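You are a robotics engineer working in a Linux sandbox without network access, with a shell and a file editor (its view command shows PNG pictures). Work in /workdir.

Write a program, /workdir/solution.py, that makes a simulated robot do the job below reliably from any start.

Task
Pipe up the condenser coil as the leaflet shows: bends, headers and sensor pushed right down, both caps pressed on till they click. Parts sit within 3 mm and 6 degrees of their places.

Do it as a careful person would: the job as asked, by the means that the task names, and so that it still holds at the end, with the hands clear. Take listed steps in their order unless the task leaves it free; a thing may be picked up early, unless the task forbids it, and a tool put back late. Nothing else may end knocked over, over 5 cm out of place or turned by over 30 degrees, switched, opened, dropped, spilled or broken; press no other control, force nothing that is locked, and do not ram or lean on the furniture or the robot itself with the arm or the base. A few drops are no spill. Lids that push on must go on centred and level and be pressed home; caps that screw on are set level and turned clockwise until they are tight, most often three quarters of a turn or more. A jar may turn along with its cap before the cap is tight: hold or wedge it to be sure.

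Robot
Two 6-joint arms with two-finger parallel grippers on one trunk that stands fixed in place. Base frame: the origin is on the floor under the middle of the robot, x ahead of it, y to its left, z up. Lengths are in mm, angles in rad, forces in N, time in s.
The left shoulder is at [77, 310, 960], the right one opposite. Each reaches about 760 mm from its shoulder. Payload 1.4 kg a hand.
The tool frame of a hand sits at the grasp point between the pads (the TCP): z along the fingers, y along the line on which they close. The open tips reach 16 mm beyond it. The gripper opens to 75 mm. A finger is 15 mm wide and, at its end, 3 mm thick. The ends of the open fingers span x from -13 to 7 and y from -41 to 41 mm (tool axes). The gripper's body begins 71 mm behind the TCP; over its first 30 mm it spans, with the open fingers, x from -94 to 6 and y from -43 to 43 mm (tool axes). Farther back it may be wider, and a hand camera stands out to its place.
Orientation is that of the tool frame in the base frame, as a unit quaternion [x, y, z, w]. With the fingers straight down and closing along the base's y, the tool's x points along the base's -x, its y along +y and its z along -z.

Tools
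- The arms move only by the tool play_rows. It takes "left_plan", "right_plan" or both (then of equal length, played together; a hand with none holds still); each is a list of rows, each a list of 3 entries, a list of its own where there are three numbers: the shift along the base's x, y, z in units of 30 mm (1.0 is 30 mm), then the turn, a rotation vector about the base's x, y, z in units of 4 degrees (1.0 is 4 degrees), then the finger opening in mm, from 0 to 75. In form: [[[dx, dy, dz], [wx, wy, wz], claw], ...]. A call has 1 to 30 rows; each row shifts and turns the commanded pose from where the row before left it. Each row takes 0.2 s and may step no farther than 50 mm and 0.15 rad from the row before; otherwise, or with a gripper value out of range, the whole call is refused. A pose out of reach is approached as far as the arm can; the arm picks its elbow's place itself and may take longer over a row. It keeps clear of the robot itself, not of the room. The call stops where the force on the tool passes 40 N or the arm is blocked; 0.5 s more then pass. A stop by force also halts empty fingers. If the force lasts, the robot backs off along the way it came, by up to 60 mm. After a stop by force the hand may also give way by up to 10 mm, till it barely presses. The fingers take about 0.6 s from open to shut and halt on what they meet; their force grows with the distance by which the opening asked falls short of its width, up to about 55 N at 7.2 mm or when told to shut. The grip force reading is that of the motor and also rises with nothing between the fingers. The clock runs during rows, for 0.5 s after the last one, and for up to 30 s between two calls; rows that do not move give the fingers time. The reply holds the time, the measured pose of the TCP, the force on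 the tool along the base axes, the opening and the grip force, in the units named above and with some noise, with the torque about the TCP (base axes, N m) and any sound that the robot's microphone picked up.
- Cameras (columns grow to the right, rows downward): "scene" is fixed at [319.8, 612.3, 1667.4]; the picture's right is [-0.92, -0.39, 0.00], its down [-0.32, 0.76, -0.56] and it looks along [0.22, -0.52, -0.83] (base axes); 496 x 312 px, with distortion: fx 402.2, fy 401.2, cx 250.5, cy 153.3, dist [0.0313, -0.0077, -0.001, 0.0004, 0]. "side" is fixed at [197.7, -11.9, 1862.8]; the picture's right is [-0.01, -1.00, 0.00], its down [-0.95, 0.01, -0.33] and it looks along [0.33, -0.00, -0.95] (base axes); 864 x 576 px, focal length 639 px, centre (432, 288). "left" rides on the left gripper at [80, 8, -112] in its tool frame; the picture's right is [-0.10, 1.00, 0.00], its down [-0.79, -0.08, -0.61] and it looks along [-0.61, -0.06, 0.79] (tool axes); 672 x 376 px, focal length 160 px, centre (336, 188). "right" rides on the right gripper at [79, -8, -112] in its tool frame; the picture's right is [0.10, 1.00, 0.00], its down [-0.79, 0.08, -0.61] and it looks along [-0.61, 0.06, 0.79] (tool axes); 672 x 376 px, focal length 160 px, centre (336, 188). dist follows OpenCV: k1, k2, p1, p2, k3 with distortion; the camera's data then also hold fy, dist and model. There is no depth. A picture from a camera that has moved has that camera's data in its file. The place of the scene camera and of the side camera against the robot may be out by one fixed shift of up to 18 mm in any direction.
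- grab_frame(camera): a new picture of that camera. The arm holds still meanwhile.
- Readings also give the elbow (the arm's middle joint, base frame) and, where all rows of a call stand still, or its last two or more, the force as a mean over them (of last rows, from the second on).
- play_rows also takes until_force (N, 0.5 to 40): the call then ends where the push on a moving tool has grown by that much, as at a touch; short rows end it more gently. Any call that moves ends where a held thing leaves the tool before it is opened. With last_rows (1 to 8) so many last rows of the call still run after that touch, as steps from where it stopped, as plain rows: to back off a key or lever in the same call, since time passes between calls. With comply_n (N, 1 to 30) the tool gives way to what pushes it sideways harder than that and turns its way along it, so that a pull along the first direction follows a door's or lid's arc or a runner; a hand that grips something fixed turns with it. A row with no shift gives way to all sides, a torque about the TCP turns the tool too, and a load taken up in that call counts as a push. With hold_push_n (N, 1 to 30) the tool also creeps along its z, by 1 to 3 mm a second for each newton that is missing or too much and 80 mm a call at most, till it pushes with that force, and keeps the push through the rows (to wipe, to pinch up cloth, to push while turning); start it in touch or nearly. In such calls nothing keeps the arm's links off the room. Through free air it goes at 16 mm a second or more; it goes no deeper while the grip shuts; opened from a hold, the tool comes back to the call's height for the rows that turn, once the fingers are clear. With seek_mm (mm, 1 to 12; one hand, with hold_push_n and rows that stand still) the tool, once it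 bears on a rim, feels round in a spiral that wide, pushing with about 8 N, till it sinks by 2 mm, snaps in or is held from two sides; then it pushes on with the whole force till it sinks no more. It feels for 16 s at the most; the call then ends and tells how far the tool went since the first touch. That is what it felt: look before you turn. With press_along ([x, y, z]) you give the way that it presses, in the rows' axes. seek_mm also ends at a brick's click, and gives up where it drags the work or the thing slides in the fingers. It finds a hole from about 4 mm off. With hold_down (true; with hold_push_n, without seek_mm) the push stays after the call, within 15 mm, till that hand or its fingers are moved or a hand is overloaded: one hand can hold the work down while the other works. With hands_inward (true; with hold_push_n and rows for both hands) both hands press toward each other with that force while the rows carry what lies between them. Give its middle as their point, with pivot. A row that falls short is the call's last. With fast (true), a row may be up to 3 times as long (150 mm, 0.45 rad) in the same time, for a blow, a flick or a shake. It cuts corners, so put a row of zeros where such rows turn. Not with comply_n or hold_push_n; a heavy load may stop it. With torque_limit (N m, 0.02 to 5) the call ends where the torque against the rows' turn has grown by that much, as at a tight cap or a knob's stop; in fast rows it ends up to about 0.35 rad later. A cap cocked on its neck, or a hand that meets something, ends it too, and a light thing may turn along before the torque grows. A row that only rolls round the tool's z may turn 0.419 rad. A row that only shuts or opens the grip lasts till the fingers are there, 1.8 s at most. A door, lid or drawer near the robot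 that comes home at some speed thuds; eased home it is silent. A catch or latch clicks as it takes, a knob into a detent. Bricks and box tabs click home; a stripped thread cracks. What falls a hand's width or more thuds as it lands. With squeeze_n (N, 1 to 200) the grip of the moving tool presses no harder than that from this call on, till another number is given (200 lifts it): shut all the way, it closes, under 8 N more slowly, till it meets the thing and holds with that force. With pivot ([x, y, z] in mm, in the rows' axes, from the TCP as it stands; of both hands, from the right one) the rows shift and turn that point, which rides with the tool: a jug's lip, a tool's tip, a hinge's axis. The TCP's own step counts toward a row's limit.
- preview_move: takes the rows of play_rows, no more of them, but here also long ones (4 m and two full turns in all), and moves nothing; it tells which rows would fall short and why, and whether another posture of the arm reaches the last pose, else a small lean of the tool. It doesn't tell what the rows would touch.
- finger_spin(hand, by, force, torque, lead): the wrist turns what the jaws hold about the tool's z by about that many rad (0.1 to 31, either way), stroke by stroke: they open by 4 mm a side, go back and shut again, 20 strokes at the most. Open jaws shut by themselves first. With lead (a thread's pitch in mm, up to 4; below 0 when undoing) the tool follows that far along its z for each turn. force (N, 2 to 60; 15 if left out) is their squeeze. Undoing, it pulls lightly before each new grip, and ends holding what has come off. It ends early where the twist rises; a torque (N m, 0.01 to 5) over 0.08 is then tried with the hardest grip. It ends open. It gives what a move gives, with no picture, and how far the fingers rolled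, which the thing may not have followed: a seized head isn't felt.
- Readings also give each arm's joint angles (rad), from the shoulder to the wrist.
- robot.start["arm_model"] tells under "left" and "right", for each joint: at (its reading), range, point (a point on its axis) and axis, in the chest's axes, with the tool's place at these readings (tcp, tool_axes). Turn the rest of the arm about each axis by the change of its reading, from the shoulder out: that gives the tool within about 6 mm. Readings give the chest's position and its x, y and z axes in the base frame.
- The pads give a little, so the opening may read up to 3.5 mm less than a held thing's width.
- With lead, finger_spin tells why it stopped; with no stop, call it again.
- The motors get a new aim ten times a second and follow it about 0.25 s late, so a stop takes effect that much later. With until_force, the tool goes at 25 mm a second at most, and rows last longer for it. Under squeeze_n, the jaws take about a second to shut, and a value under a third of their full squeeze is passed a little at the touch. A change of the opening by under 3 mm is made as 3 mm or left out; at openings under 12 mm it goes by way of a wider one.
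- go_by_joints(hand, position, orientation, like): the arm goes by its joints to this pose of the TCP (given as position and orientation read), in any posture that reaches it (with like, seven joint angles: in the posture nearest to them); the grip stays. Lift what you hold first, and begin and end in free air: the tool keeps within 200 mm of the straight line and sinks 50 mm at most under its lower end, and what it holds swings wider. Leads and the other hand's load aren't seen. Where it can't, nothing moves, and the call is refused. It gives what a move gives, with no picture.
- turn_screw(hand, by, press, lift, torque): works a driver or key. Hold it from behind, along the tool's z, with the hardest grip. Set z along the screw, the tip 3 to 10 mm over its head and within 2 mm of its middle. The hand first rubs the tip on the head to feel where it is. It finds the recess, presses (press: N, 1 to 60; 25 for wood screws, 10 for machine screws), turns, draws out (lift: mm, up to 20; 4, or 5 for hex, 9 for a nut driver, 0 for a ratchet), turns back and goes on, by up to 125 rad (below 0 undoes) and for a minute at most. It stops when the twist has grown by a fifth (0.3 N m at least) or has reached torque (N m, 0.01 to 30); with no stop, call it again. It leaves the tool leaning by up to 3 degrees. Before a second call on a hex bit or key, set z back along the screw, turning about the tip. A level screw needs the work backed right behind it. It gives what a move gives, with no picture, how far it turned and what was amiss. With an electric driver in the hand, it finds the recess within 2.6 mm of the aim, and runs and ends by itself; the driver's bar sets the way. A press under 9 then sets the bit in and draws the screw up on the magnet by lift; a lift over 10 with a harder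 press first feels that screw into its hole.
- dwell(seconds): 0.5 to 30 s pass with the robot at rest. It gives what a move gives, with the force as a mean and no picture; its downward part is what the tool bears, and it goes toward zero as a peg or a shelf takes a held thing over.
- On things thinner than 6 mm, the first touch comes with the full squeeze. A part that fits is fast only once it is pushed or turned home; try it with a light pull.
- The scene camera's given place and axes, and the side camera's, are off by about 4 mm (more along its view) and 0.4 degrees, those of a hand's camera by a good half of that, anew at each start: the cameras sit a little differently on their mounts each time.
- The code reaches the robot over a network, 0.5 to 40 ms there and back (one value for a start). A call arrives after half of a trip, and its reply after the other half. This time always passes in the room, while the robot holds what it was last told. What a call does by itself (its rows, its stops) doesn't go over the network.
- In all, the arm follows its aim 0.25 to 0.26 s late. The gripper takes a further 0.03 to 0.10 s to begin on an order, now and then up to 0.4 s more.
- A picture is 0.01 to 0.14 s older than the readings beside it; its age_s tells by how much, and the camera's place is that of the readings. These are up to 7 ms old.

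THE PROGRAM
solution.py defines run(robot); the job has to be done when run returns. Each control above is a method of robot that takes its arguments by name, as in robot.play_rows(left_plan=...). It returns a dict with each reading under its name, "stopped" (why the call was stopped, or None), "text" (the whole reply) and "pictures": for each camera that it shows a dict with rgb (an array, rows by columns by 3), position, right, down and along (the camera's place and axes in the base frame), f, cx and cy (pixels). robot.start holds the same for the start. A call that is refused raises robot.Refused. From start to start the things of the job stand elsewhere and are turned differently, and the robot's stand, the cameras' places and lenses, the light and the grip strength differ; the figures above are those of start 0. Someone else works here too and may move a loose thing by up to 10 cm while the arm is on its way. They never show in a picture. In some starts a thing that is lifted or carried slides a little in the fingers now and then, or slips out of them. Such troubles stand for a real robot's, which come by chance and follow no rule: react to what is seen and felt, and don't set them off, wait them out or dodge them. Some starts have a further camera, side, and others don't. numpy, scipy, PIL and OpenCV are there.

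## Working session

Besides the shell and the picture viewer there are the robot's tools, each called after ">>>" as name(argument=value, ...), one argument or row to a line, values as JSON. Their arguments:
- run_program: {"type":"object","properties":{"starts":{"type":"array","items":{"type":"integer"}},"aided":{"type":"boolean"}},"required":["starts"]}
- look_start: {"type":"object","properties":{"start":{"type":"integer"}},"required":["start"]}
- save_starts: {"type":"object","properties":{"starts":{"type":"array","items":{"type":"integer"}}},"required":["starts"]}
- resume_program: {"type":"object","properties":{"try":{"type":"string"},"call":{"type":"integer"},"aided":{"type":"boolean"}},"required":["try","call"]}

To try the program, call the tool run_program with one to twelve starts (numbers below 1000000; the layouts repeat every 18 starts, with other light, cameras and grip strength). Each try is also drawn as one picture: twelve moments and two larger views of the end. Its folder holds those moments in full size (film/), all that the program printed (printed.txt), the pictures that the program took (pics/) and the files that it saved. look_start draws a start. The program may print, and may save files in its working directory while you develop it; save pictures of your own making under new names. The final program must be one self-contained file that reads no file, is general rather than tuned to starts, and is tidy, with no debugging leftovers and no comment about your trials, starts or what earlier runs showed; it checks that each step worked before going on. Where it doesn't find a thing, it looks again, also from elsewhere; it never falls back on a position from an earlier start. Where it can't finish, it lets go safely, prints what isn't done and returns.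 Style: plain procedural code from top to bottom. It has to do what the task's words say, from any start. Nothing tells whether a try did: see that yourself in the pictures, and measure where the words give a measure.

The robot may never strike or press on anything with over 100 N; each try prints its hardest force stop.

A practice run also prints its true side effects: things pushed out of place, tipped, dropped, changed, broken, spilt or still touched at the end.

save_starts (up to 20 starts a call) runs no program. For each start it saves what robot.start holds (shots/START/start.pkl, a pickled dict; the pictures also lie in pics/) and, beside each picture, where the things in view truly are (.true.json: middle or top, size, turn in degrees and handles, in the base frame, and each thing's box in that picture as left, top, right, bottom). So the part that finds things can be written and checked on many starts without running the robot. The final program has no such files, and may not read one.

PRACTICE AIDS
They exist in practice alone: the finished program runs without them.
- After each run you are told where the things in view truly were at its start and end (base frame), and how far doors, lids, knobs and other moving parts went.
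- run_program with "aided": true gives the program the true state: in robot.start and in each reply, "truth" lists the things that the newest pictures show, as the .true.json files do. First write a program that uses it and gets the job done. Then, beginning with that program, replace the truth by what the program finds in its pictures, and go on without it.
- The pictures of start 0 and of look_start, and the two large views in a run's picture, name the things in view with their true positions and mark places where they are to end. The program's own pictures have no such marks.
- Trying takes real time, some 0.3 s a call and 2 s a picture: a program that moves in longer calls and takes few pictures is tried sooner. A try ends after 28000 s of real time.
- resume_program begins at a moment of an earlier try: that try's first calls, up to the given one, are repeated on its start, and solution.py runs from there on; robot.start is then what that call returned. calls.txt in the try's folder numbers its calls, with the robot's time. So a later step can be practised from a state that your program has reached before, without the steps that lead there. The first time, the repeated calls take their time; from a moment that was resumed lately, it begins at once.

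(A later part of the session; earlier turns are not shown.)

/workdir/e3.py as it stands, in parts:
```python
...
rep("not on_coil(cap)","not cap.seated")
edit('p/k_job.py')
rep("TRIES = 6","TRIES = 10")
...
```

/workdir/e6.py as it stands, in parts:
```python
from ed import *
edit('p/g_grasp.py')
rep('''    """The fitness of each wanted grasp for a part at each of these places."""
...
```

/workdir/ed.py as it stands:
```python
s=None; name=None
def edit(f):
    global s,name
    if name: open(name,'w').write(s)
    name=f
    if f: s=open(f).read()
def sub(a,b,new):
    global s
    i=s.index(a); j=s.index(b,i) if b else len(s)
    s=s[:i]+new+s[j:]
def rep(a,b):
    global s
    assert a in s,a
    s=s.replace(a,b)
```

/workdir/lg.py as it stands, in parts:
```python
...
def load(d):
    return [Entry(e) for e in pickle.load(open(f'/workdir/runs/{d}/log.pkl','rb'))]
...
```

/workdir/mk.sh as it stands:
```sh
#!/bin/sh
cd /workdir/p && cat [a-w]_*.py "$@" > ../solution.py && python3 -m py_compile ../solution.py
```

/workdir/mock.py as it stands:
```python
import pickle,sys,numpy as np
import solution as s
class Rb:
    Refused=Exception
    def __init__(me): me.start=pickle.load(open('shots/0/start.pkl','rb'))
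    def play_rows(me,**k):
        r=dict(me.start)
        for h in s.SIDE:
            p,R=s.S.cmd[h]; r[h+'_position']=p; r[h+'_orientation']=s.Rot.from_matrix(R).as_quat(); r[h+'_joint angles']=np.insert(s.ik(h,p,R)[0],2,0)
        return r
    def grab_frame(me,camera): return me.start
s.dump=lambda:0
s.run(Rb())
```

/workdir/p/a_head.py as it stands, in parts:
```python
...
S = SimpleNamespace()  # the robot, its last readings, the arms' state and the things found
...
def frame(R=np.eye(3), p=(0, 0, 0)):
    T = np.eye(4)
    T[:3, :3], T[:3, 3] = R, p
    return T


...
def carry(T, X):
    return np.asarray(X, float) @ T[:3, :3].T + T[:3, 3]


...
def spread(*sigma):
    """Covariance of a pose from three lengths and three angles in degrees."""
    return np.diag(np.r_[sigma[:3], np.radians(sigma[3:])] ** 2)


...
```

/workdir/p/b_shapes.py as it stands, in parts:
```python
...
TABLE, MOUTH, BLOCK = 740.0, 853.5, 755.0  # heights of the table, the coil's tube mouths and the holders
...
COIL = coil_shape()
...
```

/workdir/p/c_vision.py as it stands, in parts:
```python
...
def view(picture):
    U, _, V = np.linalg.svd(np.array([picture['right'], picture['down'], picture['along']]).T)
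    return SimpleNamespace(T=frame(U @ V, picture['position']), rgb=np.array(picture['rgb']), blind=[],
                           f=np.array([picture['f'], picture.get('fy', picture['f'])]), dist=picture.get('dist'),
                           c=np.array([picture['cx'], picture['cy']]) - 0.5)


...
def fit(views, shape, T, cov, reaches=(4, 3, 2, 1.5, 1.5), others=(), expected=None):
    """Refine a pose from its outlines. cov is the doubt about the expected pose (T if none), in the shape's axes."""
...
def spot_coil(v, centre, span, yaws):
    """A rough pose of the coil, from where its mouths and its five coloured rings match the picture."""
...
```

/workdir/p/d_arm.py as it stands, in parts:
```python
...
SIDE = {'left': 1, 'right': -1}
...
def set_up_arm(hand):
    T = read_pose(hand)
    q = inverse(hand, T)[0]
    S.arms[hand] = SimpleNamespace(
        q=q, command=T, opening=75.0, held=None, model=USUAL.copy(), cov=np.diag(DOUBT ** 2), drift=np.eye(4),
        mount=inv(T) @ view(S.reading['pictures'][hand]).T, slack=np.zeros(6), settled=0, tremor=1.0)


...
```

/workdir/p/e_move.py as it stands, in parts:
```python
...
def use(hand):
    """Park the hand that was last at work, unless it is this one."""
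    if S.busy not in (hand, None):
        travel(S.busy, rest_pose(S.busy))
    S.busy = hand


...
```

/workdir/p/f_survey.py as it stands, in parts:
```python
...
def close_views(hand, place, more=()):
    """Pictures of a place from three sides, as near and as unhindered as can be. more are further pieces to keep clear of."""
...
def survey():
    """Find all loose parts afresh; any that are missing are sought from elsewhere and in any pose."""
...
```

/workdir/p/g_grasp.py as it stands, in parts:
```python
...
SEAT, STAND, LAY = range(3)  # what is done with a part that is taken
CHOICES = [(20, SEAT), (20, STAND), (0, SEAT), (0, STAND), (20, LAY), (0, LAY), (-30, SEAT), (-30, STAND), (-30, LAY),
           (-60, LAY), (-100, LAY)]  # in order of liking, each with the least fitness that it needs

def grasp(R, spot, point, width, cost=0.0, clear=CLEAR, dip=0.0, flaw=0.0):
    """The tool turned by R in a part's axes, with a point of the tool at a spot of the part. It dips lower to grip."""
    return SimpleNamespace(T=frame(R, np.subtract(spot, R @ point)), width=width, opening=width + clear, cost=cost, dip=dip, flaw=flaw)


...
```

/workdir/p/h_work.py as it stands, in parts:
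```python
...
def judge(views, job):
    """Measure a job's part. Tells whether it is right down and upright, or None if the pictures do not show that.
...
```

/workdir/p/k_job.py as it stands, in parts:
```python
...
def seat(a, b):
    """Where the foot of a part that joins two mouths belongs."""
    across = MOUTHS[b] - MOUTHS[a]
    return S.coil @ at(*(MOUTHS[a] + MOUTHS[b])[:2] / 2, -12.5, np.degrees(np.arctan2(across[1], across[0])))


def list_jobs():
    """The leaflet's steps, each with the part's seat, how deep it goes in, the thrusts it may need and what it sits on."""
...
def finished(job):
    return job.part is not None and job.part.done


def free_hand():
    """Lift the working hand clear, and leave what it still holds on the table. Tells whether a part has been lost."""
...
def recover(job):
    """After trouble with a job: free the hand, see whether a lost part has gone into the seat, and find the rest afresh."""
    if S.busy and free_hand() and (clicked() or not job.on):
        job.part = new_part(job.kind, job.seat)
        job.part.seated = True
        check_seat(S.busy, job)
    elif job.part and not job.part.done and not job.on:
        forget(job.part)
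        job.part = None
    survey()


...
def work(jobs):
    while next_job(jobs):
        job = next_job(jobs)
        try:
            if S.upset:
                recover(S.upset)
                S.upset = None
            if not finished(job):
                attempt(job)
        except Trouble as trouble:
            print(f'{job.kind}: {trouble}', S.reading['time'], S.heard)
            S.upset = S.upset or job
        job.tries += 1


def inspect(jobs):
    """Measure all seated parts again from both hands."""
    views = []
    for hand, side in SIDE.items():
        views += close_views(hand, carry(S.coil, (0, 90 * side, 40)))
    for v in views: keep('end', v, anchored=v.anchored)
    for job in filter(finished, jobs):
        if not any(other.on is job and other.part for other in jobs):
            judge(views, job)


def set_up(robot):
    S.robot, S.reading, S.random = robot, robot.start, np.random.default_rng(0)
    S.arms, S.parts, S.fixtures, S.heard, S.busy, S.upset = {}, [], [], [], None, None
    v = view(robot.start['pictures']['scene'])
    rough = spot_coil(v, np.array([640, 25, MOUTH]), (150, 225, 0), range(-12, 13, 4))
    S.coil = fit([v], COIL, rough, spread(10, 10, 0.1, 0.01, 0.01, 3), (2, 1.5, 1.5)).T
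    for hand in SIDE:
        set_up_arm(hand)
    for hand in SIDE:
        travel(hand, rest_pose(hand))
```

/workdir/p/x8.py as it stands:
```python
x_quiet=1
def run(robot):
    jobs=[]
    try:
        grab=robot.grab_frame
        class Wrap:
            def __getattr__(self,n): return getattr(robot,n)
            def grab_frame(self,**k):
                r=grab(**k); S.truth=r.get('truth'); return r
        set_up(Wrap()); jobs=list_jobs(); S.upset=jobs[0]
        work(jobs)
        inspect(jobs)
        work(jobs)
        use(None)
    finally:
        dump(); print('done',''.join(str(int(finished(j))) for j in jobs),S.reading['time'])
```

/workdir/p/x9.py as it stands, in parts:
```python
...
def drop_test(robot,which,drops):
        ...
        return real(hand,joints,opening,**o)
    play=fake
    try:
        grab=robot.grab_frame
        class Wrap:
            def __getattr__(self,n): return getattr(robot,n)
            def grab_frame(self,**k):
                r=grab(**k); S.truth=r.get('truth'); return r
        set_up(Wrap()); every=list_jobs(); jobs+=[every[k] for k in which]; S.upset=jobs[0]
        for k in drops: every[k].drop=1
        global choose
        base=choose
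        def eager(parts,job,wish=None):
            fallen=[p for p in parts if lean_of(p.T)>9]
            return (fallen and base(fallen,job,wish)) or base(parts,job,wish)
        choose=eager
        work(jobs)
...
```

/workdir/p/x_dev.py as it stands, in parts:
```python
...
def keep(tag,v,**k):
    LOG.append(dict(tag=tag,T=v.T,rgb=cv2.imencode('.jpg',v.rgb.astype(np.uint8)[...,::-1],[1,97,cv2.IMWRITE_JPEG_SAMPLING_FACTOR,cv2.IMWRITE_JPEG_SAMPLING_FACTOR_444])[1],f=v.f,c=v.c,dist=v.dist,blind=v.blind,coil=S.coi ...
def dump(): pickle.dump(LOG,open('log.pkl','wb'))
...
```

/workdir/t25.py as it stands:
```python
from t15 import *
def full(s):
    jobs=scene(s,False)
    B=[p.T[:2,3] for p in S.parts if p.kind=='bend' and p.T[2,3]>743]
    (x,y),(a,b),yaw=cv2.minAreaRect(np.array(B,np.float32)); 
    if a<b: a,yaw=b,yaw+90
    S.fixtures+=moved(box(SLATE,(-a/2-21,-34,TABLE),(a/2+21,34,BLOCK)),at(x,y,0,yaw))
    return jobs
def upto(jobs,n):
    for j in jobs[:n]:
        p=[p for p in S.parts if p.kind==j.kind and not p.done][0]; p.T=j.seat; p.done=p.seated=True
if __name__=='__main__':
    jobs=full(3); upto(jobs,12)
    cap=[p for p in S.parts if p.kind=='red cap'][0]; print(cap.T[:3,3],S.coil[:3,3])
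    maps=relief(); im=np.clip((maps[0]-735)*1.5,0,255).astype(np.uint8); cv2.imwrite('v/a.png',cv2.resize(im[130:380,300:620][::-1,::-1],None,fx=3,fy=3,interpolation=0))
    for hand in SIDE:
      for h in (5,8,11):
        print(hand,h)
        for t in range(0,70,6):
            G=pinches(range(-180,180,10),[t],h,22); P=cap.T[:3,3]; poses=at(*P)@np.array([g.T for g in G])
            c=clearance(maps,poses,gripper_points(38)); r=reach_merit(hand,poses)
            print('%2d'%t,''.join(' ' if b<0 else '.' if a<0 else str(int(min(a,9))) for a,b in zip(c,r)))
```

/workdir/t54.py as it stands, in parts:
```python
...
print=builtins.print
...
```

```bash
cd /workdir; python3 - <<'E'
exec(open('ed.py').read())
edit('p/g_grasp.py')
sub("CHOICES = [","\n\n\ndef grasp(","""CHOICES = [(20, SEAT), (20, STAND), (0, SEAT), (0, STAND), (20, LAY), (0, LAY)]  # in order of liking, with the fitness needed
CHOICES += [(least, aim) for least in (-30, -60, -100) for aim in (SEAT, STAND, LAY)]""")
edit(None)
E
./mk.sh x_dev.py x8.py; (BAD=22 timeout 500 python3 t17.py 3 9 > /tmp/a1.txt 2>&1 &) ; BAD=22 timeout 500 python3 t17.py 13 14 > /tmp/a2.txt 2>&1; sleep 20; cat /tmp/a1.txt /tmp/a2.txt
```

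```text
== 3 [664. -14.]
0 0s 0 PLAN 0s  bend left 64 [482. 182. 740.] lean 0 tilt 56 cant 0 50.8 66.8 margin [42.  8.] gap [2. 4.] sight 1.0 
0 1s 0 PLAN 0s VIA bend right 112 [ 502. -248.  745.] lean 0 tilt 3 cant 0 12.7 28.7 margin [24. 22.] gap [ 6. 12.] sight 1.0 
1 0s 0 PLAN 0s  bend right 87 [ 430. -240.  740.] lean 0 tilt 55 cant 0 50.8 66.8 margin [36.  8.] gap [4. 4.] sight 1.0 
0 1s 0 PLAN 0s VIA bend right 110 [ 500. -206.  745.] lean 0 tilt 6 cant 0 12.7 28.7 margin [29. 21.] gap [ 6. 12.] sight 1.0 
1 0s 0 PLAN 0s  bend right 112 [ 430. -240.  740.] lean 0 tilt 50 cant 0 50.8 66.8 margin [48. 27.] gap [6. 4.] sight 1.0 
0 7s 0 PLAN 0s  red cap left -35 [561. 242. 740.] lean 0 tilt 56 cant 0 21.3 37.3 margin [26. 10.] gap [0. 8.] sight 1.0 ASKEW 4
   13s
== 9 [661.  94.]
0 1s 0 PLAN 0s VIA bend left 125 [477. 308. 740.] lean 0 tilt 32 cant 0 50.8 66.8 margin [34. 42.] gap [6. 8.] sight 1.0 
1 0s 0 PLAN 0s  bend left 112 [400. 240. 740.] lean 0 tilt 52 cant 0 50.8 66.8 margin [23. 30.] gap [6. 4.] sight 1.0 
0 1s 0 PLAN 0s  bend left -4 [483. 233. 745.] lean 0 tilt 56 cant 0 50.8 66.8 margin [10.  5.] gap [4. 4.] sight 1.0 ASKEW 4
0 0s 0 PLAN 0s  bend left 68 [480. 149. 745.] lean 0 tilt 56 cant 0 50.8 66.8 margin [13. 10.] gap [4. 4.] sight 1.0 
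0 1s 0 PLAN 0s  bend left 13 [476.  23. 745.] lean 0 tilt 60 cant 0 12.7 28.7 margin [36. 11.] gap [6. 4.] sight 1.0 ASKEW 4
0 7s 0 PLAN 0s VIA blue cap right 116 [ 490. -324.  740.] lean 0 tilt 34 cant 0 18 34 margin [67. 44.] gap [4. 4.] sight 1.0 
1 1s 0 PLAN 0s  blue cap left 107 [400.  60. 740.] lean 0 tilt 50 cant 0 18 34 margin [38. 28.] gap [4. 8.] sight 1.0 
   15s
== 13 [637. -50.]
0 2s 0 PLAN 0s VIA bend right 78 [ 565. -234.  740.] lean 0 tilt 34 cant 0 50.8 66.8 margin [66. 39.] gap [0. 8.] sight 1.0 
1 0s 0 PLAN 0s  bend right 110 [ 430. -270.  740.] lean 0 tilt 45 cant 0 12.7 28.7 margin [40. 32.] gap [4. 6.] sight 1.0 
0 2s 0 PLAN 0s  red cap left 10 [577. 352. 740.] lean 0 tilt 56 cant 0 21.3 37.3 margin [36. 13.] gap [0. 8.] sight 1.0 ASKEW 2
0 4s 0 PLAN 0s  blue cap right 89 [ 725. -440.  740.] lean 0 tilt 54 cant 0 18 34 margin [ 2. 27.] gap [4. 8.] sight 1.0 
   12s
== 14 [652. 100.]
0 1s 0 PLAN 0s VIA bend left 116 [491. 319. 745.] lean 0 tilt 3 cant 0 12.7 28.7 margin [27. 44.] gap [ 6. 12.] sight 1.0 
1 0s 0 PLAN 0s  bend left 113 [400. 240. 740.] lean 0 tilt 48 cant 0 50.8 66.8 margin [48. 25.] gap [6. 4.] sight 1.0 
0 1s 0 PLAN 0s  bend left 4 [489. 277. 745.] lean 0 tilt 56 cant 0 50.8 66.8 margin [2. 9.] gap [4. 4.] sight 1.0 ASKEW 2
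0 1s 0 PLAN 0s VIA bend left 110 [486. 193. 745.] lean 0 tilt 3 cant 0 12.7 28.7 margin [25. 44.] gap [ 6. 12.] sight 1.0 
1 0s 0 PLAN 0s  bend left 103 [400. 240. 740.] lean 0 tilt 54 cant 0 50.8 66.8 margin [28. 14.] gap [6. 4.] sight 1.0 
0 1s 0 PLAN 0s  bend left 60 [481.  68. 745.] lean 0 tilt 60 cant 0 12.7 28.7 margin [40.  6.] gap [6. 6.] sight 1.0 
0 0s 0 PLAN 0s  inlet header left 94 [678. 357. 745.] lean 0 tilt 72 cant 0 15.8 31.8 margin [10. 14.] gap [ 4. 12.] sight 1.0 
   7s
```

```bash
cd /workdir; python3 - <<'E'
exec(open('ed.py').read())
edit('p/k_job.py')
rep('''    """After trouble with a job: free the hand, see whether a lost part has gone into the seat, and find the rest afresh."""''',
    '''    """After trouble with a job: free the hand, and see whether a lost part has gone into the seat."""''')
rep('''        job.part = None
    survey()
''','''        job.part = None
''')
rep('''                S.upset = None
            if not finished(job):''','''                S.upset = None
            if not S.surveyed:
                survey()
                S.surveyed = True
            if not finished(job):''')
rep("            S.upset = S.upset or job\n","            S.upset, S.surveyed = S.upset or job, False\n")
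sub("def inspect(jobs):","def set_up(robot):",'''def inspect(jobs):
    """Measure all seated parts again from both hands."""
    views = []
    for hand, side in SIDE.items():
        views += close_views(hand, carry(S.coil, (0, 90 * side, 40)))
    for v in views: keep('end', v, anchored=v.anchored)
    for job in filter(finished, jobs):
        if not any(other.on is job and other.part for other in jobs):
            judge(views, job)


def withdraw():
    """Leave what the working hand still holds on the table, and park it."""
    if S.upset and S.busy:
        free_hand()
    use(None)


''')
sub("def set_up(robot):",None,'''def set_up(robot):
    """Find the coil, which fixes the world frame."""
    S.robot, S.reading, S.random = robot, robot.start, np.random.default_rng(0)
    S.arms, S.parts, S.fixtures, S.heard, S.busy, S.upset, S.surveyed = {}, [], [], [], None, None, False
    v = view(robot.start['pictures']['scene'])
    rough = spot_coil(v, np.array([640, 25, MOUTH]), (150, 225, 0), range(-12, 13, 4))
    S.coil = fit([v], COIL, rough, spread(10, 10, 0.1, 0.01, 0.01, 3), (2, 1.5, 1.5)).T
    for hand in SIDE:
        set_up_arm(hand)


def run(robot):
    set_up(robot)
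    jobs = list_jobs()
    for stage in (lambda: work(jobs), withdraw, lambda: inspect(jobs), lambda: work(jobs), withdraw):
        try:
            stage()
        except Trouble as trouble:
            print(trouble)
    undone = [f'step {k + 1} ({job.kind})' for k, job in enumerate(jobs) if not finished(job)]
    print('not done: ' + ', '.join(undone) if undone else 'all parts are seated')
''')
edit(None)
E
grep -n "rest_pose" p/[a-w]_*.py; grep -n "set_up" t25.py t54.py mock.py | head
```

```text
p/e_move.py:94:def rest_pose(hand):
p/e_move.py:133:        travel(S.busy, rest_pose(S.busy))
```

```bash
cd /workdir; python3 - <<'E'
exec(open('ed.py').read())
edit('p/k_job.py')
sub("def inspect(jobs):","def set_up(robot):",'''def withdraw():
    """Free the working hand and park it."""
    for _ in range(3):
        try:
            if S.busy:
                free_hand()
                use(None)
        except Trouble as trouble:
            print(trouble)


def inspect(jobs):
    """Measure all seated parts again from both hands."""
    views = []
    for hand, side in SIDE.items():
        withdraw()
        try:
            views += close_views(hand, carry(S.coil, (0, 90 * side, 40)))
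        except Trouble as trouble:
            print(trouble)
    for v in views: keep('end', v, anchored=v.anchored)
    for job in filter(finished, jobs):
        if not any(other.on is job and other.part for other in jobs):
            judge(views, job)


''')
sub("def run(robot):",None,'''def run(robot):
    set_up(robot)
    jobs = list_jobs()
    work(jobs)
    inspect(jobs)
    work(jobs)
    withdraw()
    undone = [f'step {k + 1} ({job.kind})' for k, job in enumerate(jobs) if not finished(job)]
    print('not done: ' + ', '.join(undone) if undone else 'all parts are seated')
''')
edit(None)
E
cat > p/x8.py <<'E'
x_quiet=1
real_run=run
def run(robot):
    try:
        grab=robot.grab_frame
        class Wrap:
            def __getattr__(self,n): return getattr(robot,n)
            def grab_frame(self,**k):
                r=grab(**k); S.truth=r.get('truth'); return r
        real_run(Wrap())
    finally:
        dump(); print('time',S.reading['time'])
E
sed -i 's/; S.upset=jobs\[0\]//' p/x9.py
python3 - <<'E'
import pickle,glob,numpy as np
P=np.array([[*s['left_position'],*s['right_position']] for s in (pickle.load(open(f,'rb')) for f in glob.glob('/workdir/shots/*/start.pkl'))])
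print(len(P),P.min(0),P.max(0))
E
./mk.sh x_dev.py x8.py; cat t25.py | head -40; cat p/x11.py
```

```text
18 [ 247.7  423.4 1005.5  230.  -497.2 1004.8] [ 290.2  483.5 1009.   307.8  -79.3 1031.9]
from t15 import *
def full(s):
    jobs=scene(s,False)
    B=[p.T[:2,3] for p in S.parts if p.kind=='bend' and p.T[2,3]>743]
    (x,y),(a,b),yaw=cv2.minAreaRect(np.array(B,np.float32)); 
    if a<b: a,yaw=b,yaw+90
    S.fixtures+=moved(box(SLATE,(-a/2-21,-34,TABLE),(a/2+21,34,BLOCK)),at(x,y,0,yaw))
    return jobs
def upto(jobs,n):
    for j in jobs[:n]:
        p=[p for p in S.parts if p.kind==j.kind and not p.done][0]; p.T=j.seat; p.done=p.seated=True
if __name__=='__main__':
    jobs=full(3); upto(jobs,12)
    cap=[p for p in S.parts if p.kind=='red cap'][0]; print(cap.T[:3,3],S.coil[:3,3])
    maps=relief(); im=np.clip((maps[0]-735)*1.5,0,255).astype(np.uint8); cv2.imwrite('v/a.png',cv2.resize(im[130:380,300:620][::-1,::-1],None,fx=3,fy=3,interpolation=0))
    for hand in SIDE:
      for h in (5,8,11):
        print(hand,h)
        for t in range(0,70,6):
            G=pinches(range(-180,180,10),[t],h,22); P=cap.T[:3,3]; poses=at(*P)@np.array([g.T for g in G])
            c=clearance(maps,poses,gripper_points(38)); r=reach_merit(hand,poses)
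            print('%2d'%t,''.join(' ' if b<0 else '.' if a<0 else str(int(min(a,9))) for a,b in zip(c,r)))
x_quiet=1
def resumed(robot,done,only=None):
    jobs=[]
    try:
        grab=robot.grab_frame; start=dict(robot.start); start['pictures']={}
        for c in ('scene','side','left','right'):
            try: start['pictures'][c]=grab(camera=c)['pictures'][c]
            except Exception: pass
        class Wrap:
            def __getattr__(self,n): return start if n=='start' else getattr(robot,n)
            def grab_frame(self,**k):
                r=grab(**k); S.truth=r.get('truth'); return r
        set_up(Wrap()); every=list_jobs()
        for k in done:
            j=every[k]; j.part=new_part(j.kind,j.seat); j.part.seated=j.part.done=j.entered=True
        jobs+=[j for k,j in enumerate(every) if only is None or k in only or k in done]; S.upset=next_job(jobs)
        work(jobs)
        use(None)
    finally:
        dump(); print('done',''.join(str(int(finished(j))) for j in jobs),S.reading['time'])
```

```bash
cd /workdir; python3 - <<'E'
exec(open('ed.py').read())
edit('p/k_job.py')
rep("    S.arms, S.parts, S.fixtures, S.heard, S.busy, S.upset, S.surveyed = {}, [], [], [], None, None, False\n",
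"    S.arms, S.parts, S.fixtures, S.heard, S.upset, S.surveyed = {}, [], [], [], None, False\n    S.busy = 'right'  # so that it is parked before the left hand sets out\n")
edit(None)
E
sed -i 's/; S.upset=next_job(jobs)//' p/x11.py
./mk.sh x_dev.py x8.py
```

```text
(no output)
```

>>> run_program(
  starts=[255,266,265,254,261,260,256,263],
  aided=true,
)

```text
start 255: the program ran to its end; ended at 1619 s after 536 calls; force stops 0; side effects: none; picture: runs/035_start255/film.png
truly, at the start (base frame, mm): copper coil bend middle [482.0, 182.0, 761.0], turned 100.0 degrees; copper coil bend middle [482.0, 87.0, 766.0], turned 3.0 degrees; copper coil bend middle [485.0, 46.0, 766.0], turned 3.0 degrees; copper coil bend middle [487.0, 4.0, 766.0], turned 3.0 degrees; copper coil bend middle [490.0, -38.0, 766.0], turned 3.0 degrees; copper coil bend middle [492.0, -80.0, 766.0], turned 3.0 degrees; copper coil bend middle [495.0, -122.0, 766.0], turned 3.0 degrees; copper coil bend middle [497.0, -164.0, 766.0], turned 3.0 degrees; copper coil bend middle [500.0, -206.0, 766.0], turned 3.0 degrees; copper coil bend middle [502.0, -248.0, 766.0], turned 3.0 degrees; inlet header middle [708.0, 255.0, 793.0], turned -20.0 degrees; outlet header middle [683.0, -265.0, 793.0], turned 9.0 degrees; yellow coil sensor middle [486.0, -394.0, 767.0], turned -92.0 degrees; red header cap middle [561.0, 242.0, 749.0], turned -120.0 degrees; blue header cap middle [765.0, -412.0, 749.0], turned -10.0 degrees
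truly, at the end (base frame, mm): copper coil bend middle [688.0, 86.0, 862.0], turned -90.0 degrees; copper coil bend middle [655.0, 67.0, 862.0], turned 90.0 degrees; copper coil bend middle [622.0, 86.0, 862.0], turned 90.0 degrees; copper coil bend middle [639.0, 134.0, 862.0], turned -30.0 degrees; copper coil bend middle [638.0, -19.0, 862.0], turned -29.0 degrees; copper coil bend middle [672.0, -133.0, 862.0], turned 29.0 degrees; copper coil bend middle [672.0, 19.0, 862.0], turned 30.0 degrees; copper coil bend middle [622.0, -67.0, 862.0], turned -90.0 degrees; copper coil bend middle [655.0, -85.0, 862.0], turned -90.0 degrees; copper coil bend middle [688.0, -67.0, 862.0], turned -90.0 degrees; inlet header middle [688.0, 67.0, 889.0], turned -90.0 degrees; outlet header middle [622.0, -48.0, 889.0], turned 90.0 degrees; yellow coil sensor middle [685.0, -167.0, 862.0], turned -65.0 degrees; red header cap middle [688.0, 67.0, 931.0], turned -103.0 degrees; blue header cap middle [622.0, -48.0, 931.0], turned -27.0 degrees; sensor holder block middle [620.0, -345.0, 747.0], turned -90.0 degrees
all parts are seated
time 1619.4

start 266: the program ran to its end; ended at 1724 s after 599 calls; force stops 0; side effects: none; picture: runs/035_start266/film.png
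truly, at the start (base frame, mm): copper coil bend middle [491.0, 319.0, 766.0], turned -2.0 degrees; copper coil bend middle [489.0, 277.0, 766.0], turned -2.0 degrees; copper coil bend middle [488.0, 235.0, 766.0], turned -2.0 degrees; copper coil bend middle [486.0, 193.0, 766.0], turned -2.0 degrees; copper coil bend middle [484.0, 151.0, 766.0], turned -2.0 degrees; copper coil bend middle [482.0, 110.0, 766.0], turned -2.0 degrees; copper coil bend middle [481.0, 68.0, 766.0], turned -2.0 degrees; copper coil bend middle [479.0, 26.0, 766.0], turned -2.0 degrees; copper coil bend middle [477.0, -16.0, 766.0], turned -2.0 degrees; copper coil bend middle [472.0, -112.0, 761.0], turned 176.0 degrees; inlet header middle [678.0, 357.0, 793.0], turned 7.0 degrees; outlet header middle [679.0, -170.0, 793.0], turned -6.0 degrees; yellow coil sensor middle [477.0, -313.0, 767.0], turned -86.0 degrees; red header cap middle [797.0, 432.0, 749.0], turned 105.0 degrees; blue header cap middle [786.0, -268.0, 749.0], turned -160.0 degrees; bend holder block middle [483.0, 131.0, 747.0], turned -92.0 degrees
truly, at the end (base frame, mm): copper coil bend middle [688.0, 186.0, 862.0], turned -90.0 degrees; copper coil bend middle [688.0, 34.0, 862.0], turned 90.0 degrees; copper coil bend middle [655.0, 167.0, 862.0], turned 90.0 degrees; copper coil bend middle [622.0, 186.0, 862.0], turned 90.0 degrees; copper coil bend middle [622.0, 33.0, 862.0], turned 89.0 degrees; copper coil bend middle [638.0, 233.0, 862.0], turned -31.0 degrees; copper coil bend middle [672.0, 119.0, 862.0], turned 30.0 degrees; copper coil bend middle [638.0, 81.0, 862.0], turned -30.0 degrees; copper coil bend middle [672.0, -33.0, 862.0], turned 29.0 degrees; copper coil bend middle [655.0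, 14.0, 862.0], turned 90.0 degrees; inlet header middle [688.0, 167.0, 889.0], turned 90.0 degrees; outlet header middle [622.0, 53.0, 889.0], turned 90.0 degrees; yellow coil sensor middle [685.0, -67.0, 862.0], turned -56.0 degrees; red header cap middle [688.0, 167.0, 931.0], turned 107.0 degrees; blue header cap middle [622.0, 53.0, 931.0], turned -156.0 degrees; bend holder block middle [483.0, 131.0, 747.0], turned -92.0 degrees
all parts are seated
time 1723.8

start 265: the program ran to its end; ended at 1335 s after 460 calls; force stops 0; side effects: none; picture: runs/035_start265/film.png
truly, at the start (base frame, mm): copper coil bend middle [493.0, 142.0, 766.0], turned -4.0 degrees; copper coil bend middle [490.0, 100.0, 766.0], turned -4.0 degrees; copper coil bend middle [487.0, 58.0, 766.0], turned -4.0 degrees; copper coil bend middle [483.0, 16.0, 766.0], turned -4.0 degrees; copper coil bend middle [480.0, -26.0, 766.0], turned -4.0 degrees; copper coil bend middle [477.0, -68.0, 766.0], turned -4.0 degrees; copper coil bend middle [473.0, -110.0, 766.0], turned -4.0 degrees; copper coil bend middle [470.0, -151.0, 766.0], turned -4.0 degrees; copper coil bend middle [467.0, -193.0, 766.0], turned -4.0 degrees; copper coil bend middle [565.0, -234.0, 761.0], turned -78.0 degrees; inlet header middle [654.0, 249.0, 793.0], turned -15.0 degrees; outlet header middle [656.0, -303.0, 793.0], turned 0.0 degrees; yellow coil sensor middle [560.0, -363.0, 767.0], turned 70.0 degrees; red header cap middle [577.0, 352.0, 749.0], turned 148.0 degrees; blue header cap middle [725.0, -440.0, 749.0], turned 108.0 degrees
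truly, at the end (base frame, mm): copper coil bend middle [688.0, 36.0, 862.0], turned 90.0 degrees; copper coil bend middle [655.0, 17.0, 862.0], turned 90.0 degrees; copper coil bend middle [622.0, 36.0, 862.0], turned 90.0 degrees; copper coil bend middle [639.0, 83.0, 862.0], turned -31.0 degrees; copper coil bend middle [672.0, -183.0, 862.0], turned 30.0 degrees; copper coil bend middle [638.0, -69.0, 862.0], turned -30.0 degrees; copper coil bend middle [672.0, -31.0, 862.0], turned 30.0 degrees; copper coil bend middle [622.0, -117.0, 862.0], turned -89.0 degrees; copper coil bend middle [655.0, -136.0, 862.0], turned -90.0 degrees; copper coil bend middle [688.0, -117.0, 862.0], turned -90.0 degrees; inlet header middle [688.0, 17.0, 889.0], turned -90.0 degrees; outlet header middle [622.0, -98.0, 889.0], turned 90.0 degrees; yellow coil sensor middle [685.0, -217.0, 862.0], turned 101.0 degrees; red header cap middle [688.0, 17.0, 931.0], turned 118.0 degrees; blue header cap middle [622.0, -98.0, 931.0], turned 93.0 degrees; sensor holder block middle [620.0, -395.0, 747.0], turned -90.0 degrees
all parts are seated
time 1335.0

start 254: the program ran to its end; ended at 1877 s after 688 calls; force stops 0; side effects: none; picture: runs/035_start254/film.png
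truly, at the start (base frame, mm): copper coil bend middle [467.0, 172.0, 766.0], turned 3.0 degrees; copper coil bend middle [469.0, 130.0, 766.0], turned 3.0 degrees; copper coil bend middle [471.0, 88.0, 766.0], turned 3.0 degrees; copper coil bend middle [473.0, 46.0, 766.0], turned 3.0 degrees; copper coil bend middle [475.0, 4.0, 766.0], turned 3.0 degrees; copper coil bend middle [477.0, -38.0, 766.0], turned 3.0 degrees; copper coil bend middle [479.0, -80.0, 766.0], turned 3.0 degrees; copper coil bend middle [482.0, -122.0, 766.0], turned 3.0 degrees; copper coil bend middle [484.0, -164.0, 766.0], turned 3.0 degrees; copper coil bend middle [486.0, -206.0, 766.0], turned 3.0 degrees; inlet header middle [666.0, 281.0, 793.0], turned 3.0 degrees; outlet header middle [682.0, -258.0, 793.0], turned 0.0 degrees; yellow coil sensor middle [540.0, -254.0, 767.0], turned -176.0 degrees; red header cap middle [705.0, 344.0, 749.0], turned -115.0 degrees; blue header cap middle [666.0, -418.0, 749.0], turned 157.0 degrees; bend holder block middle [476.0, -17.0, 747.0], turned -87.0 degrees
truly, at the end (base frame, mm): copper coil bend middle [688.0, 86.0, 862.0], turned 91.0 degrees; copper coil bend middle [655.0, 66.0, 862.0], turned 90.0 degrees; copper coil bend middle [622.0, 86.0, 862.0], turned 90.0 degrees; copper coil bend middle [639.0, 133.0, 862.0], turned -30.0 degrees; copper coil bend middle [639.0, -19.0, 862.0], turned -30.0 degrees; copper coil bend middle [672.0, 19.0, 862.0], turned 29.0 degrees; copper coil bend middle [622.0, -66.0, 862.0], turned -91.0 degrees; copper coil bend middle [655.0, -86.0, 862.0], turned -90.0 degrees; copper coil bend middle [688.0, -66.0, 862.0], turned -90.0 degrees; copper coil bend middle [819.0, 44.0,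 746.0], turned -82.0 degrees; inlet header middle [688.0, 67.0, 889.0], turned -90.0 degrees; outlet header middle [622.0, -48.0, 889.0], turned 90.0 degrees; yellow coil sensor middle [685.0, -167.0, 862.0], turned -145.0 degrees; red header cap middle [688.0, 67.0, 931.0], turned -118.0 degrees; blue header cap middle [622.0, -48.0, 931.0], turned -171.0 degrees; sensor holder block middle [620.0, -345.0, 747.0], turned -90.0 degrees
bend: the part is not in the hand 267.2 ['heard: thud']
bend: the part is not found 1042.0 []
bend: the part is not found 1130.9 []
bend: the part is not found 1239.0 []
not done: step 10 (bend)
time 1877.1

start 261: the program ran to its end; ended at 1363 s after 465 calls; force stops 0; side effects: none; picture: runs/035_start261/film.png
truly, at the start (base frame, mm): copper coil bend middle [477.0, 308.0, 761.0], turned 167.0 degrees; copper coil bend middle [483.0, 233.0, 766.0], turned -2.0 degrees; copper coil bend middle [482.0, 191.0, 766.0], turned -2.0 degrees; copper coil bend middle [480.0, 149.0, 766.0], turned -2.0 degrees; copper coil bend middle [479.0, 107.0, 766.0], turned -2.0 degrees; copper coil bend middle [477.0, 65.0, 766.0], turned -2.0 degrees; copper coil bend middle [476.0, 23.0, 766.0], turned -2.0 degrees; copper coil bend middle [474.0, -19.0, 766.0], turned -2.0 degrees; copper coil bend middle [473.0, -61.0, 766.0], turned -2.0 degrees; copper coil bend middle [471.0, -103.0, 766.0], turned -2.0 degrees; inlet header middle [626.0, 411.0, 793.0], turned 8.0 degrees; outlet header middle [679.0, -152.0, 793.0], turned 1.0 degrees; yellow coil sensor middle [562.0, -215.0, 767.0], turned 166.0 degrees; red header cap middle [704.0, 501.0, 749.0], turned 134.0 degrees; blue header cap middle [490.0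, -324.0, 749.0], turned -6.0 degrees; bend holder block middle [478.0, 86.0, 747.0], turned -92.0 degrees
truly, at the end (base frame, mm): copper coil bend middle [688.0, 34.0, 862.0], turned 90.0 degrees; copper coil bend middle [688.0, 186.0, 862.0], turned 90.0 degrees; copper coil bend middle [655.0, 167.0, 862.0], turned 90.0 degrees; copper coil bend middle [655.0, 14.0, 862.0], turned 90.0 degrees; copper coil bend middle [622.0, 186.0, 862.0], turned 91.0 degrees; copper coil bend middle [622.0, 33.0, 862.0], turned 91.0 degrees; copper coil bend middle [638.0, 233.0, 862.0], turned -29.0 degrees; copper coil bend middle [672.0, 119.0, 862.0], turned 30.0 degrees; copper coil bend middle [639.0, 81.0, 862.0], turned -30.0 degrees; copper coil bend middle [672.0, -33.0, 862.0], turned 30.0 degrees; inlet header middle [688.0, 167.0, 889.0], turned -90.0 degrees; outlet header middle [622.0, 52.0, 889.0], turned 90.0 degrees; yellow coil sensor middle [685.0, -67.0, 862.0], turned -164.0 degrees; red header cap middle [688.0, 167.0, 931.0], turned 119.0 degrees; blue header cap middle [622.0, 52.0, 931.0], turned 23.0 degrees; header holder block middle [622.0, 410.0, 747.0], turned -83.0 degrees
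all parts are seated
time 1362.5

start 260: the program ran to its end; ended at 2071 s after 790 calls; force stops 0; side effects: none; picture: runs/035_start260/film.png
truly, at the start (base frame, mm): copper coil bend middle [500.0, 173.0, 766.0], turned -4.0 degrees; copper coil bend middle [497.0, 131.0, 766.0], turned -4.0 degrees; copper coil bend middle [494.0, 89.0, 766.0], turned -4.0 degrees; copper coil bend middle [492.0, 47.0, 766.0], turned -4.0 degrees; copper coil bend middle [489.0, 5.0, 766.0], turned -4.0 degrees; copper coil bend middle [486.0, -37.0, 766.0], turned -4.0 degrees; copper coil bend middle [483.0, -79.0, 766.0], turned -4.0 degrees; copper coil bend middle [481.0, -121.0, 766.0], turned -4.0 degrees; copper coil bend middle [478.0, -163.0, 766.0], turned -4.0 degrees; copper coil bend middle [475.0, -204.0, 766.0], turned -4.0 degrees; inlet header middle [774.0, 341.0, 793.0], turned -15.0 degrees; outlet header middle [677.0, -211.0, 793.0], turned -1.0 degrees; yellow coil sensor middle [567.0, -277.0, 767.0], turned 10.0 degrees; red header cap middle [605.0, 312.0, 749.0], turned 125.0 degrees; blue header cap middle [710.0, -333.0, 749.0], turned -111.0 degrees
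truly, at the end (base frame, mm): copper coil bend middle [688.0, 136.0, 862.0], turned 90.0 degrees; copper coil bend middle [655.0, 116.0, 862.0], turned 90.0 degrees; copper coil bend middle [622.0, 136.0, 862.0], turned 90.0 degrees; copper coil bend middle [638.0, 183.0, 862.0], turned -30.0 degrees; copper coil bend middle [639.0, 31.0, 862.0], turned -30.0 degrees; copper coil bend middle [672.0, -83.0, 862.0], turned 30.0 degrees; copper coil bend middle [671.0, 69.0, 862.0], turned 29.0 degrees; copper coil bend middle [622.0, -17.0, 862.0], turned -90.0 degrees; copper coil bend middle [655.0, -36.0, 862.0], turned -90.0 degrees; copper coil bend middle [688.0, -16.0, 862.0], turned -90.0 degrees; inlet header middle [774.0, 341.0, 793.0], turned -15.0 degrees; outlet header middle [623.0, 2.0, 889.0], turned 90.0 degrees; yellow coil sensor middle [685.0, -117.0, 862.0], turned 56.0 degrees; red header cap middle [605.0, 312.0, 749.0], turned 125.0 degrees; blue header cap middle [623.0, 2.0, 931.0], turned -78.0 degrees; sensor holder block middle [620.0, -295.0, 747.0], turned -90.0 degrees
bend: the part is not in the hand 203.8 []
bend: the part is not where it was 293.0 []
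bend: the part is not where it was 374.5 []
inlet header: the part is not where it was 994.0 []
inlet header: the part is not where it was 1065.8 []
inlet header: the part is not where it was 1137.6 []
inlet header: the part is not where it was 1212.7 []
inlet header: the part is not where it was 1294.9 []
inlet header: the part is not where it was 1372.0 []
inlet header: the part is not where it was 1445.1 []
inlet header: the part is not where it was 1529.1 []
inlet header: the part is not where it was 1605.9 []
inlet header: the part is not where it was 1679.1 []
not done: step 11 (inlet header), step 13 (red cap)
time 2070.8

start 256: the program ran to its end; ended at 1360 s after 462 calls; force stops 0; side effects: none; picture: runs/035_start256/film.png
truly, at the start (base frame, mm): copper coil bend middle [501.0, 285.0, 766.0], turned 0.0 degrees; copper coil bend middle [501.0, 243.0, 766.0], turned 0.0 degrees; copper coil bend middle [501.0, 201.0, 766.0], turned 0.0 degrees; copper coil bend middle [501.0, 159.0, 766.0], turned 0.0 degrees; copper coil bend middle [501.0, 117.0, 766.0], turned 0.0 degrees; copper coil bend middle [501.0, 75.0, 766.0], turned 0.0 degrees; copper coil bend middle [501.0, 33.0, 766.0], turned 0.0 degrees; copper coil bend middle [501.0, -9.0, 766.0], turned 0.0 degrees; copper coil bend middle [501.0, -51.0, 766.0], turned 0.0 degrees; copper coil bend middle [503.0, -181.0, 761.0], turned -30.0 degrees; inlet header middle [740.0, 392.0, 793.0], turned 6.0 degrees; outlet header middle [656.0, -160.0, 793.0], turned -8.0 degrees; yellow coil sensor middle [535.0, -276.0, 767.0], turned -15.0 degrees; red header cap middle [428.0, 318.0, 749.0], turned -30.0 degrees; blue header cap middle [757.0, -277.0, 749.0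], turned -136.0 degrees
truly, at the end (base frame, mm): copper coil bend middle [688.0, 186.0, 862.0], turned 90.0 degrees; copper coil bend middle [688.0, 33.0, 862.0], turned 91.0 degrees; copper coil bend middle [655.0, 167.0, 862.0], turned 90.0 degrees; copper coil bend middle [655.0, 14.0, 862.0], turned 90.0 degrees; copper coil bend middle [622.0, 186.0, 862.0], turned 90.0 degrees; copper coil bend middle [622.0, 33.0, 862.0], turned 90.0 degrees; copper coil bend middle [639.0, 234.0, 862.0], turned -30.0 degrees; copper coil bend middle [672.0, 119.0, 862.0], turned 30.0 degrees; copper coil bend middle [639.0, 81.0, 862.0], turned -30.0 degrees; copper coil bend middle [672.0, -33.0, 862.0], turned 30.0 degrees; inlet header middle [688.0, 167.0, 889.0], turned 90.0 degrees; outlet header middle [622.0, 52.0, 889.0], turned 90.0 degrees; yellow coil sensor middle [685.0, -67.0, 862.0], turned 15.0 degrees; red header cap middle [688.0, 167.0, 931.0], turned -45.0 degrees; blue header cap middle [622.0, 52.0, 931.0], turned -106.0 degrees; sensor holder block middle [620.0, -245.0, 747.0], turned -90.0 degrees
all parts are seated
time 1360.3

start 263: the program ran to its end; ended at 1472 s after 498 calls; force stops 0; side effects: none; picture: runs/035_start263/film.png
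truly, at the start (base frame, mm): copper coil bend middle [509.0, 306.0, 766.0], turned -7.0 degrees; copper coil bend middle [504.0, 265.0, 766.0], turned -7.0 degrees; copper coil bend middle [499.0, 223.0, 766.0], turned -7.0 degrees; copper coil bend middle [493.0, 181.0, 766.0], turned -7.0 degrees; copper coil bend middle [488.0, 140.0, 766.0], turned -7.0 degrees; copper coil bend middle [483.0, 98.0, 766.0], turned -7.0 degrees; copper coil bend middle [477.0, 56.0, 766.0], turned -7.0 degrees; copper coil bend middle [472.0, 15.0, 766.0], turned -7.0 degrees; copper coil bend middle [466.0, -27.0, 766.0], turned -7.0 degrees; copper coil bend middle [461.0, -69.0, 766.0], turned -7.0 degrees; inlet header middle [724.0, 366.0, 793.0], turned -26.0 degrees; outlet header middle [579.0, -152.0, 793.0], turned -4.0 degrees; yellow coil sensor middle [666.0, -325.0, 767.0], turned 164.0 degrees; red header cap middle [542.0, 383.0, 749.0], turned -41.0 degrees; blue header cap middle [718.0, -301.0, 749.0], turned -24.0 degrees
truly, at the end (base frame, mm): copper coil bend middle [688.0, 186.0, 862.0], turned 89.0 degrees; copper coil bend middle [688.0, 34.0, 862.0], turned -90.0 degrees; copper coil bend middle [655.0, 167.0, 862.0], turned 90.0 degrees; copper coil bend middle [655.0, 14.0, 862.0], turned 90.0 degrees; copper coil bend middle [622.0, 186.0, 862.0], turned 90.0 degrees; copper coil bend middle [622.0, 34.0, 862.0], turned 90.0 degrees; copper coil bend middle [638.0, 233.0, 862.0], turned -30.0 degrees; copper coil bend middle [672.0, 119.0, 862.0], turned 30.0 degrees; copper coil bend middle [638.0, 81.0, 862.0], turned -29.0 degrees; copper coil bend middle [672.0, -33.0, 862.0], turned 31.0 degrees; inlet header middle [688.0, 167.0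, 889.0], turned -90.0 degrees; outlet header middle [622.0, 52.0, 889.0], turned 90.0 degrees; yellow coil sensor middle [685.0, -67.0, 862.0], turned -143.0 degrees; red header cap middle [688.0, 167.0, 931.0], turned -55.0 degrees; blue header cap middle [622.0, 52.0, 931.0], turned 51.0 degrees; bend holder block middle [484.0, 119.0, 747.0], turned -97.0 degrees
all parts are seated
time 1471.7
```

```bash
cd /workdir; grep -n -B30 -A6 "not in the hand" runs/035_start254/notes.txt | cut -c1-220 | head -80
```

```text
44-    stood [-3.    0.8   0.08] [ 0.5 -0.2]
45-PLAN 187s  bend right 97 [ 367. -269.  740.] lean 0 tilt 55 cant 0 50.8 66.8 margin [24. 34.] gap [4. 2.] sight 1.0 
46-    found 0.96 288 [ 1.58  2.49  1.03 -0.05 -0.09 -0.78]
47-    settle [0.98 0.52 0.62]
48-    found 0.89 233 [-1.41  0.27 -0.16 -0.02 -0.01 -0.13]
49-    settle [2.46 1.6  1.99]
50-    settle [-1.72 -0.99  0.91]
51-    settle [-1.29 -0.08 -0.09]
52-    found 0.93 226 [-0.4   0.13  0.16 -0.02  0.04 -0.04]
53-    aside [-0.63  0.8   1.97]
54-    settle [0.43 0.22 1.28]
55-    found 0.91 222 [-0.47 -0.16 -0.43  0.    0.02 -0.03]
56-    aside [ 1.47 -0.51  1.93]
57-    settle [-0.02 -0.76 -0.35]
58-    found 0.92 224 [-0.7  -0.51 -0.02 -0.01  0.01 -0.04]
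59-    aside [-0.07  0.2   0.65]
60-    grip 49.0 50.8
61-    settle [-0.93  1.1  -1.06]
62-    held True [-0.72 -0.13 -0.07] 0.87 194 [ 0.8  -0.32 -0.09  0.24  0.74 -0.02] 49.0
63-    aim [-1.48 -0.52]
64-    settle [-0.55 -1.73 -5.68]
65-    held True [-0.28  0.23  0.17] 0.92 203 [ 0.81 -0.29 -0.07  0.45  0.39 -0.33] 49.0
66-    hover [-1.09 -1.28  3.81] [ 0.71 -0.15] 1.75
67-    settle [-0.1  -0.03 -0.14]
68-    held True [-0.37 -0.05  0.35] 0.9 201 [ 0.82 -0.26 -0.08  0.48  0.32 -0.28] 49.0
69-    hover [-0.57 -0.65  0.51] [ 0.04 -0.16] 0.89
70-    sunk [-0.81  1.25 11.51] [-0.84 -0.52]
71-    sunk [0.71 0.38 8.86] [-1.27 -0.44]
72-    STOP stopped in row 23 (right hand): the held thing left the tool; the commanded pose is now the measured one
73-    wiggled [-10.67   0.92  -5.74] [2.36 0.8 ]
74:bend: the part is not in the hand 267.2 ['heard: thud']
75-    seen bend 2 True 0.14 39 [ 0.07 -0.15 -0.05] [ 1.31 -0.71]
76-    seen bend 1 True 0.16 25 [ 0.02 -0.17 -0.07] [ 0.3  -1.08]
77-    seen bend 1 True 0.1 14 [ 0.05 -0.06  0.52] [ 1.31 -1.  ]
78-    survey [('bend', 1)] inl 0.62 0.88 out 0.61 0.82 ben 0.64 0.85 ben 0.64 0.82 ben 0.63 0.83 ben 0.63 0.78 ben 0.63 0.84 ben 0.62 0.87 ben 0.61 0.85 ben 0.60 0.85 red 0.87 1.00 blu 0.93 0.83 sen 0.85 0.79
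79-PLAN 367s  bend right 79 [ 479. -185.  746.] lean 0 tilt 54 cant 0 50.8 66.8 margin [16. 30.] gap [4. 2.] sight 1.0 
80-    found 0.94 162 [ 0.39 -2.18 -1.14 -0.   -0.02 -0.01]
```

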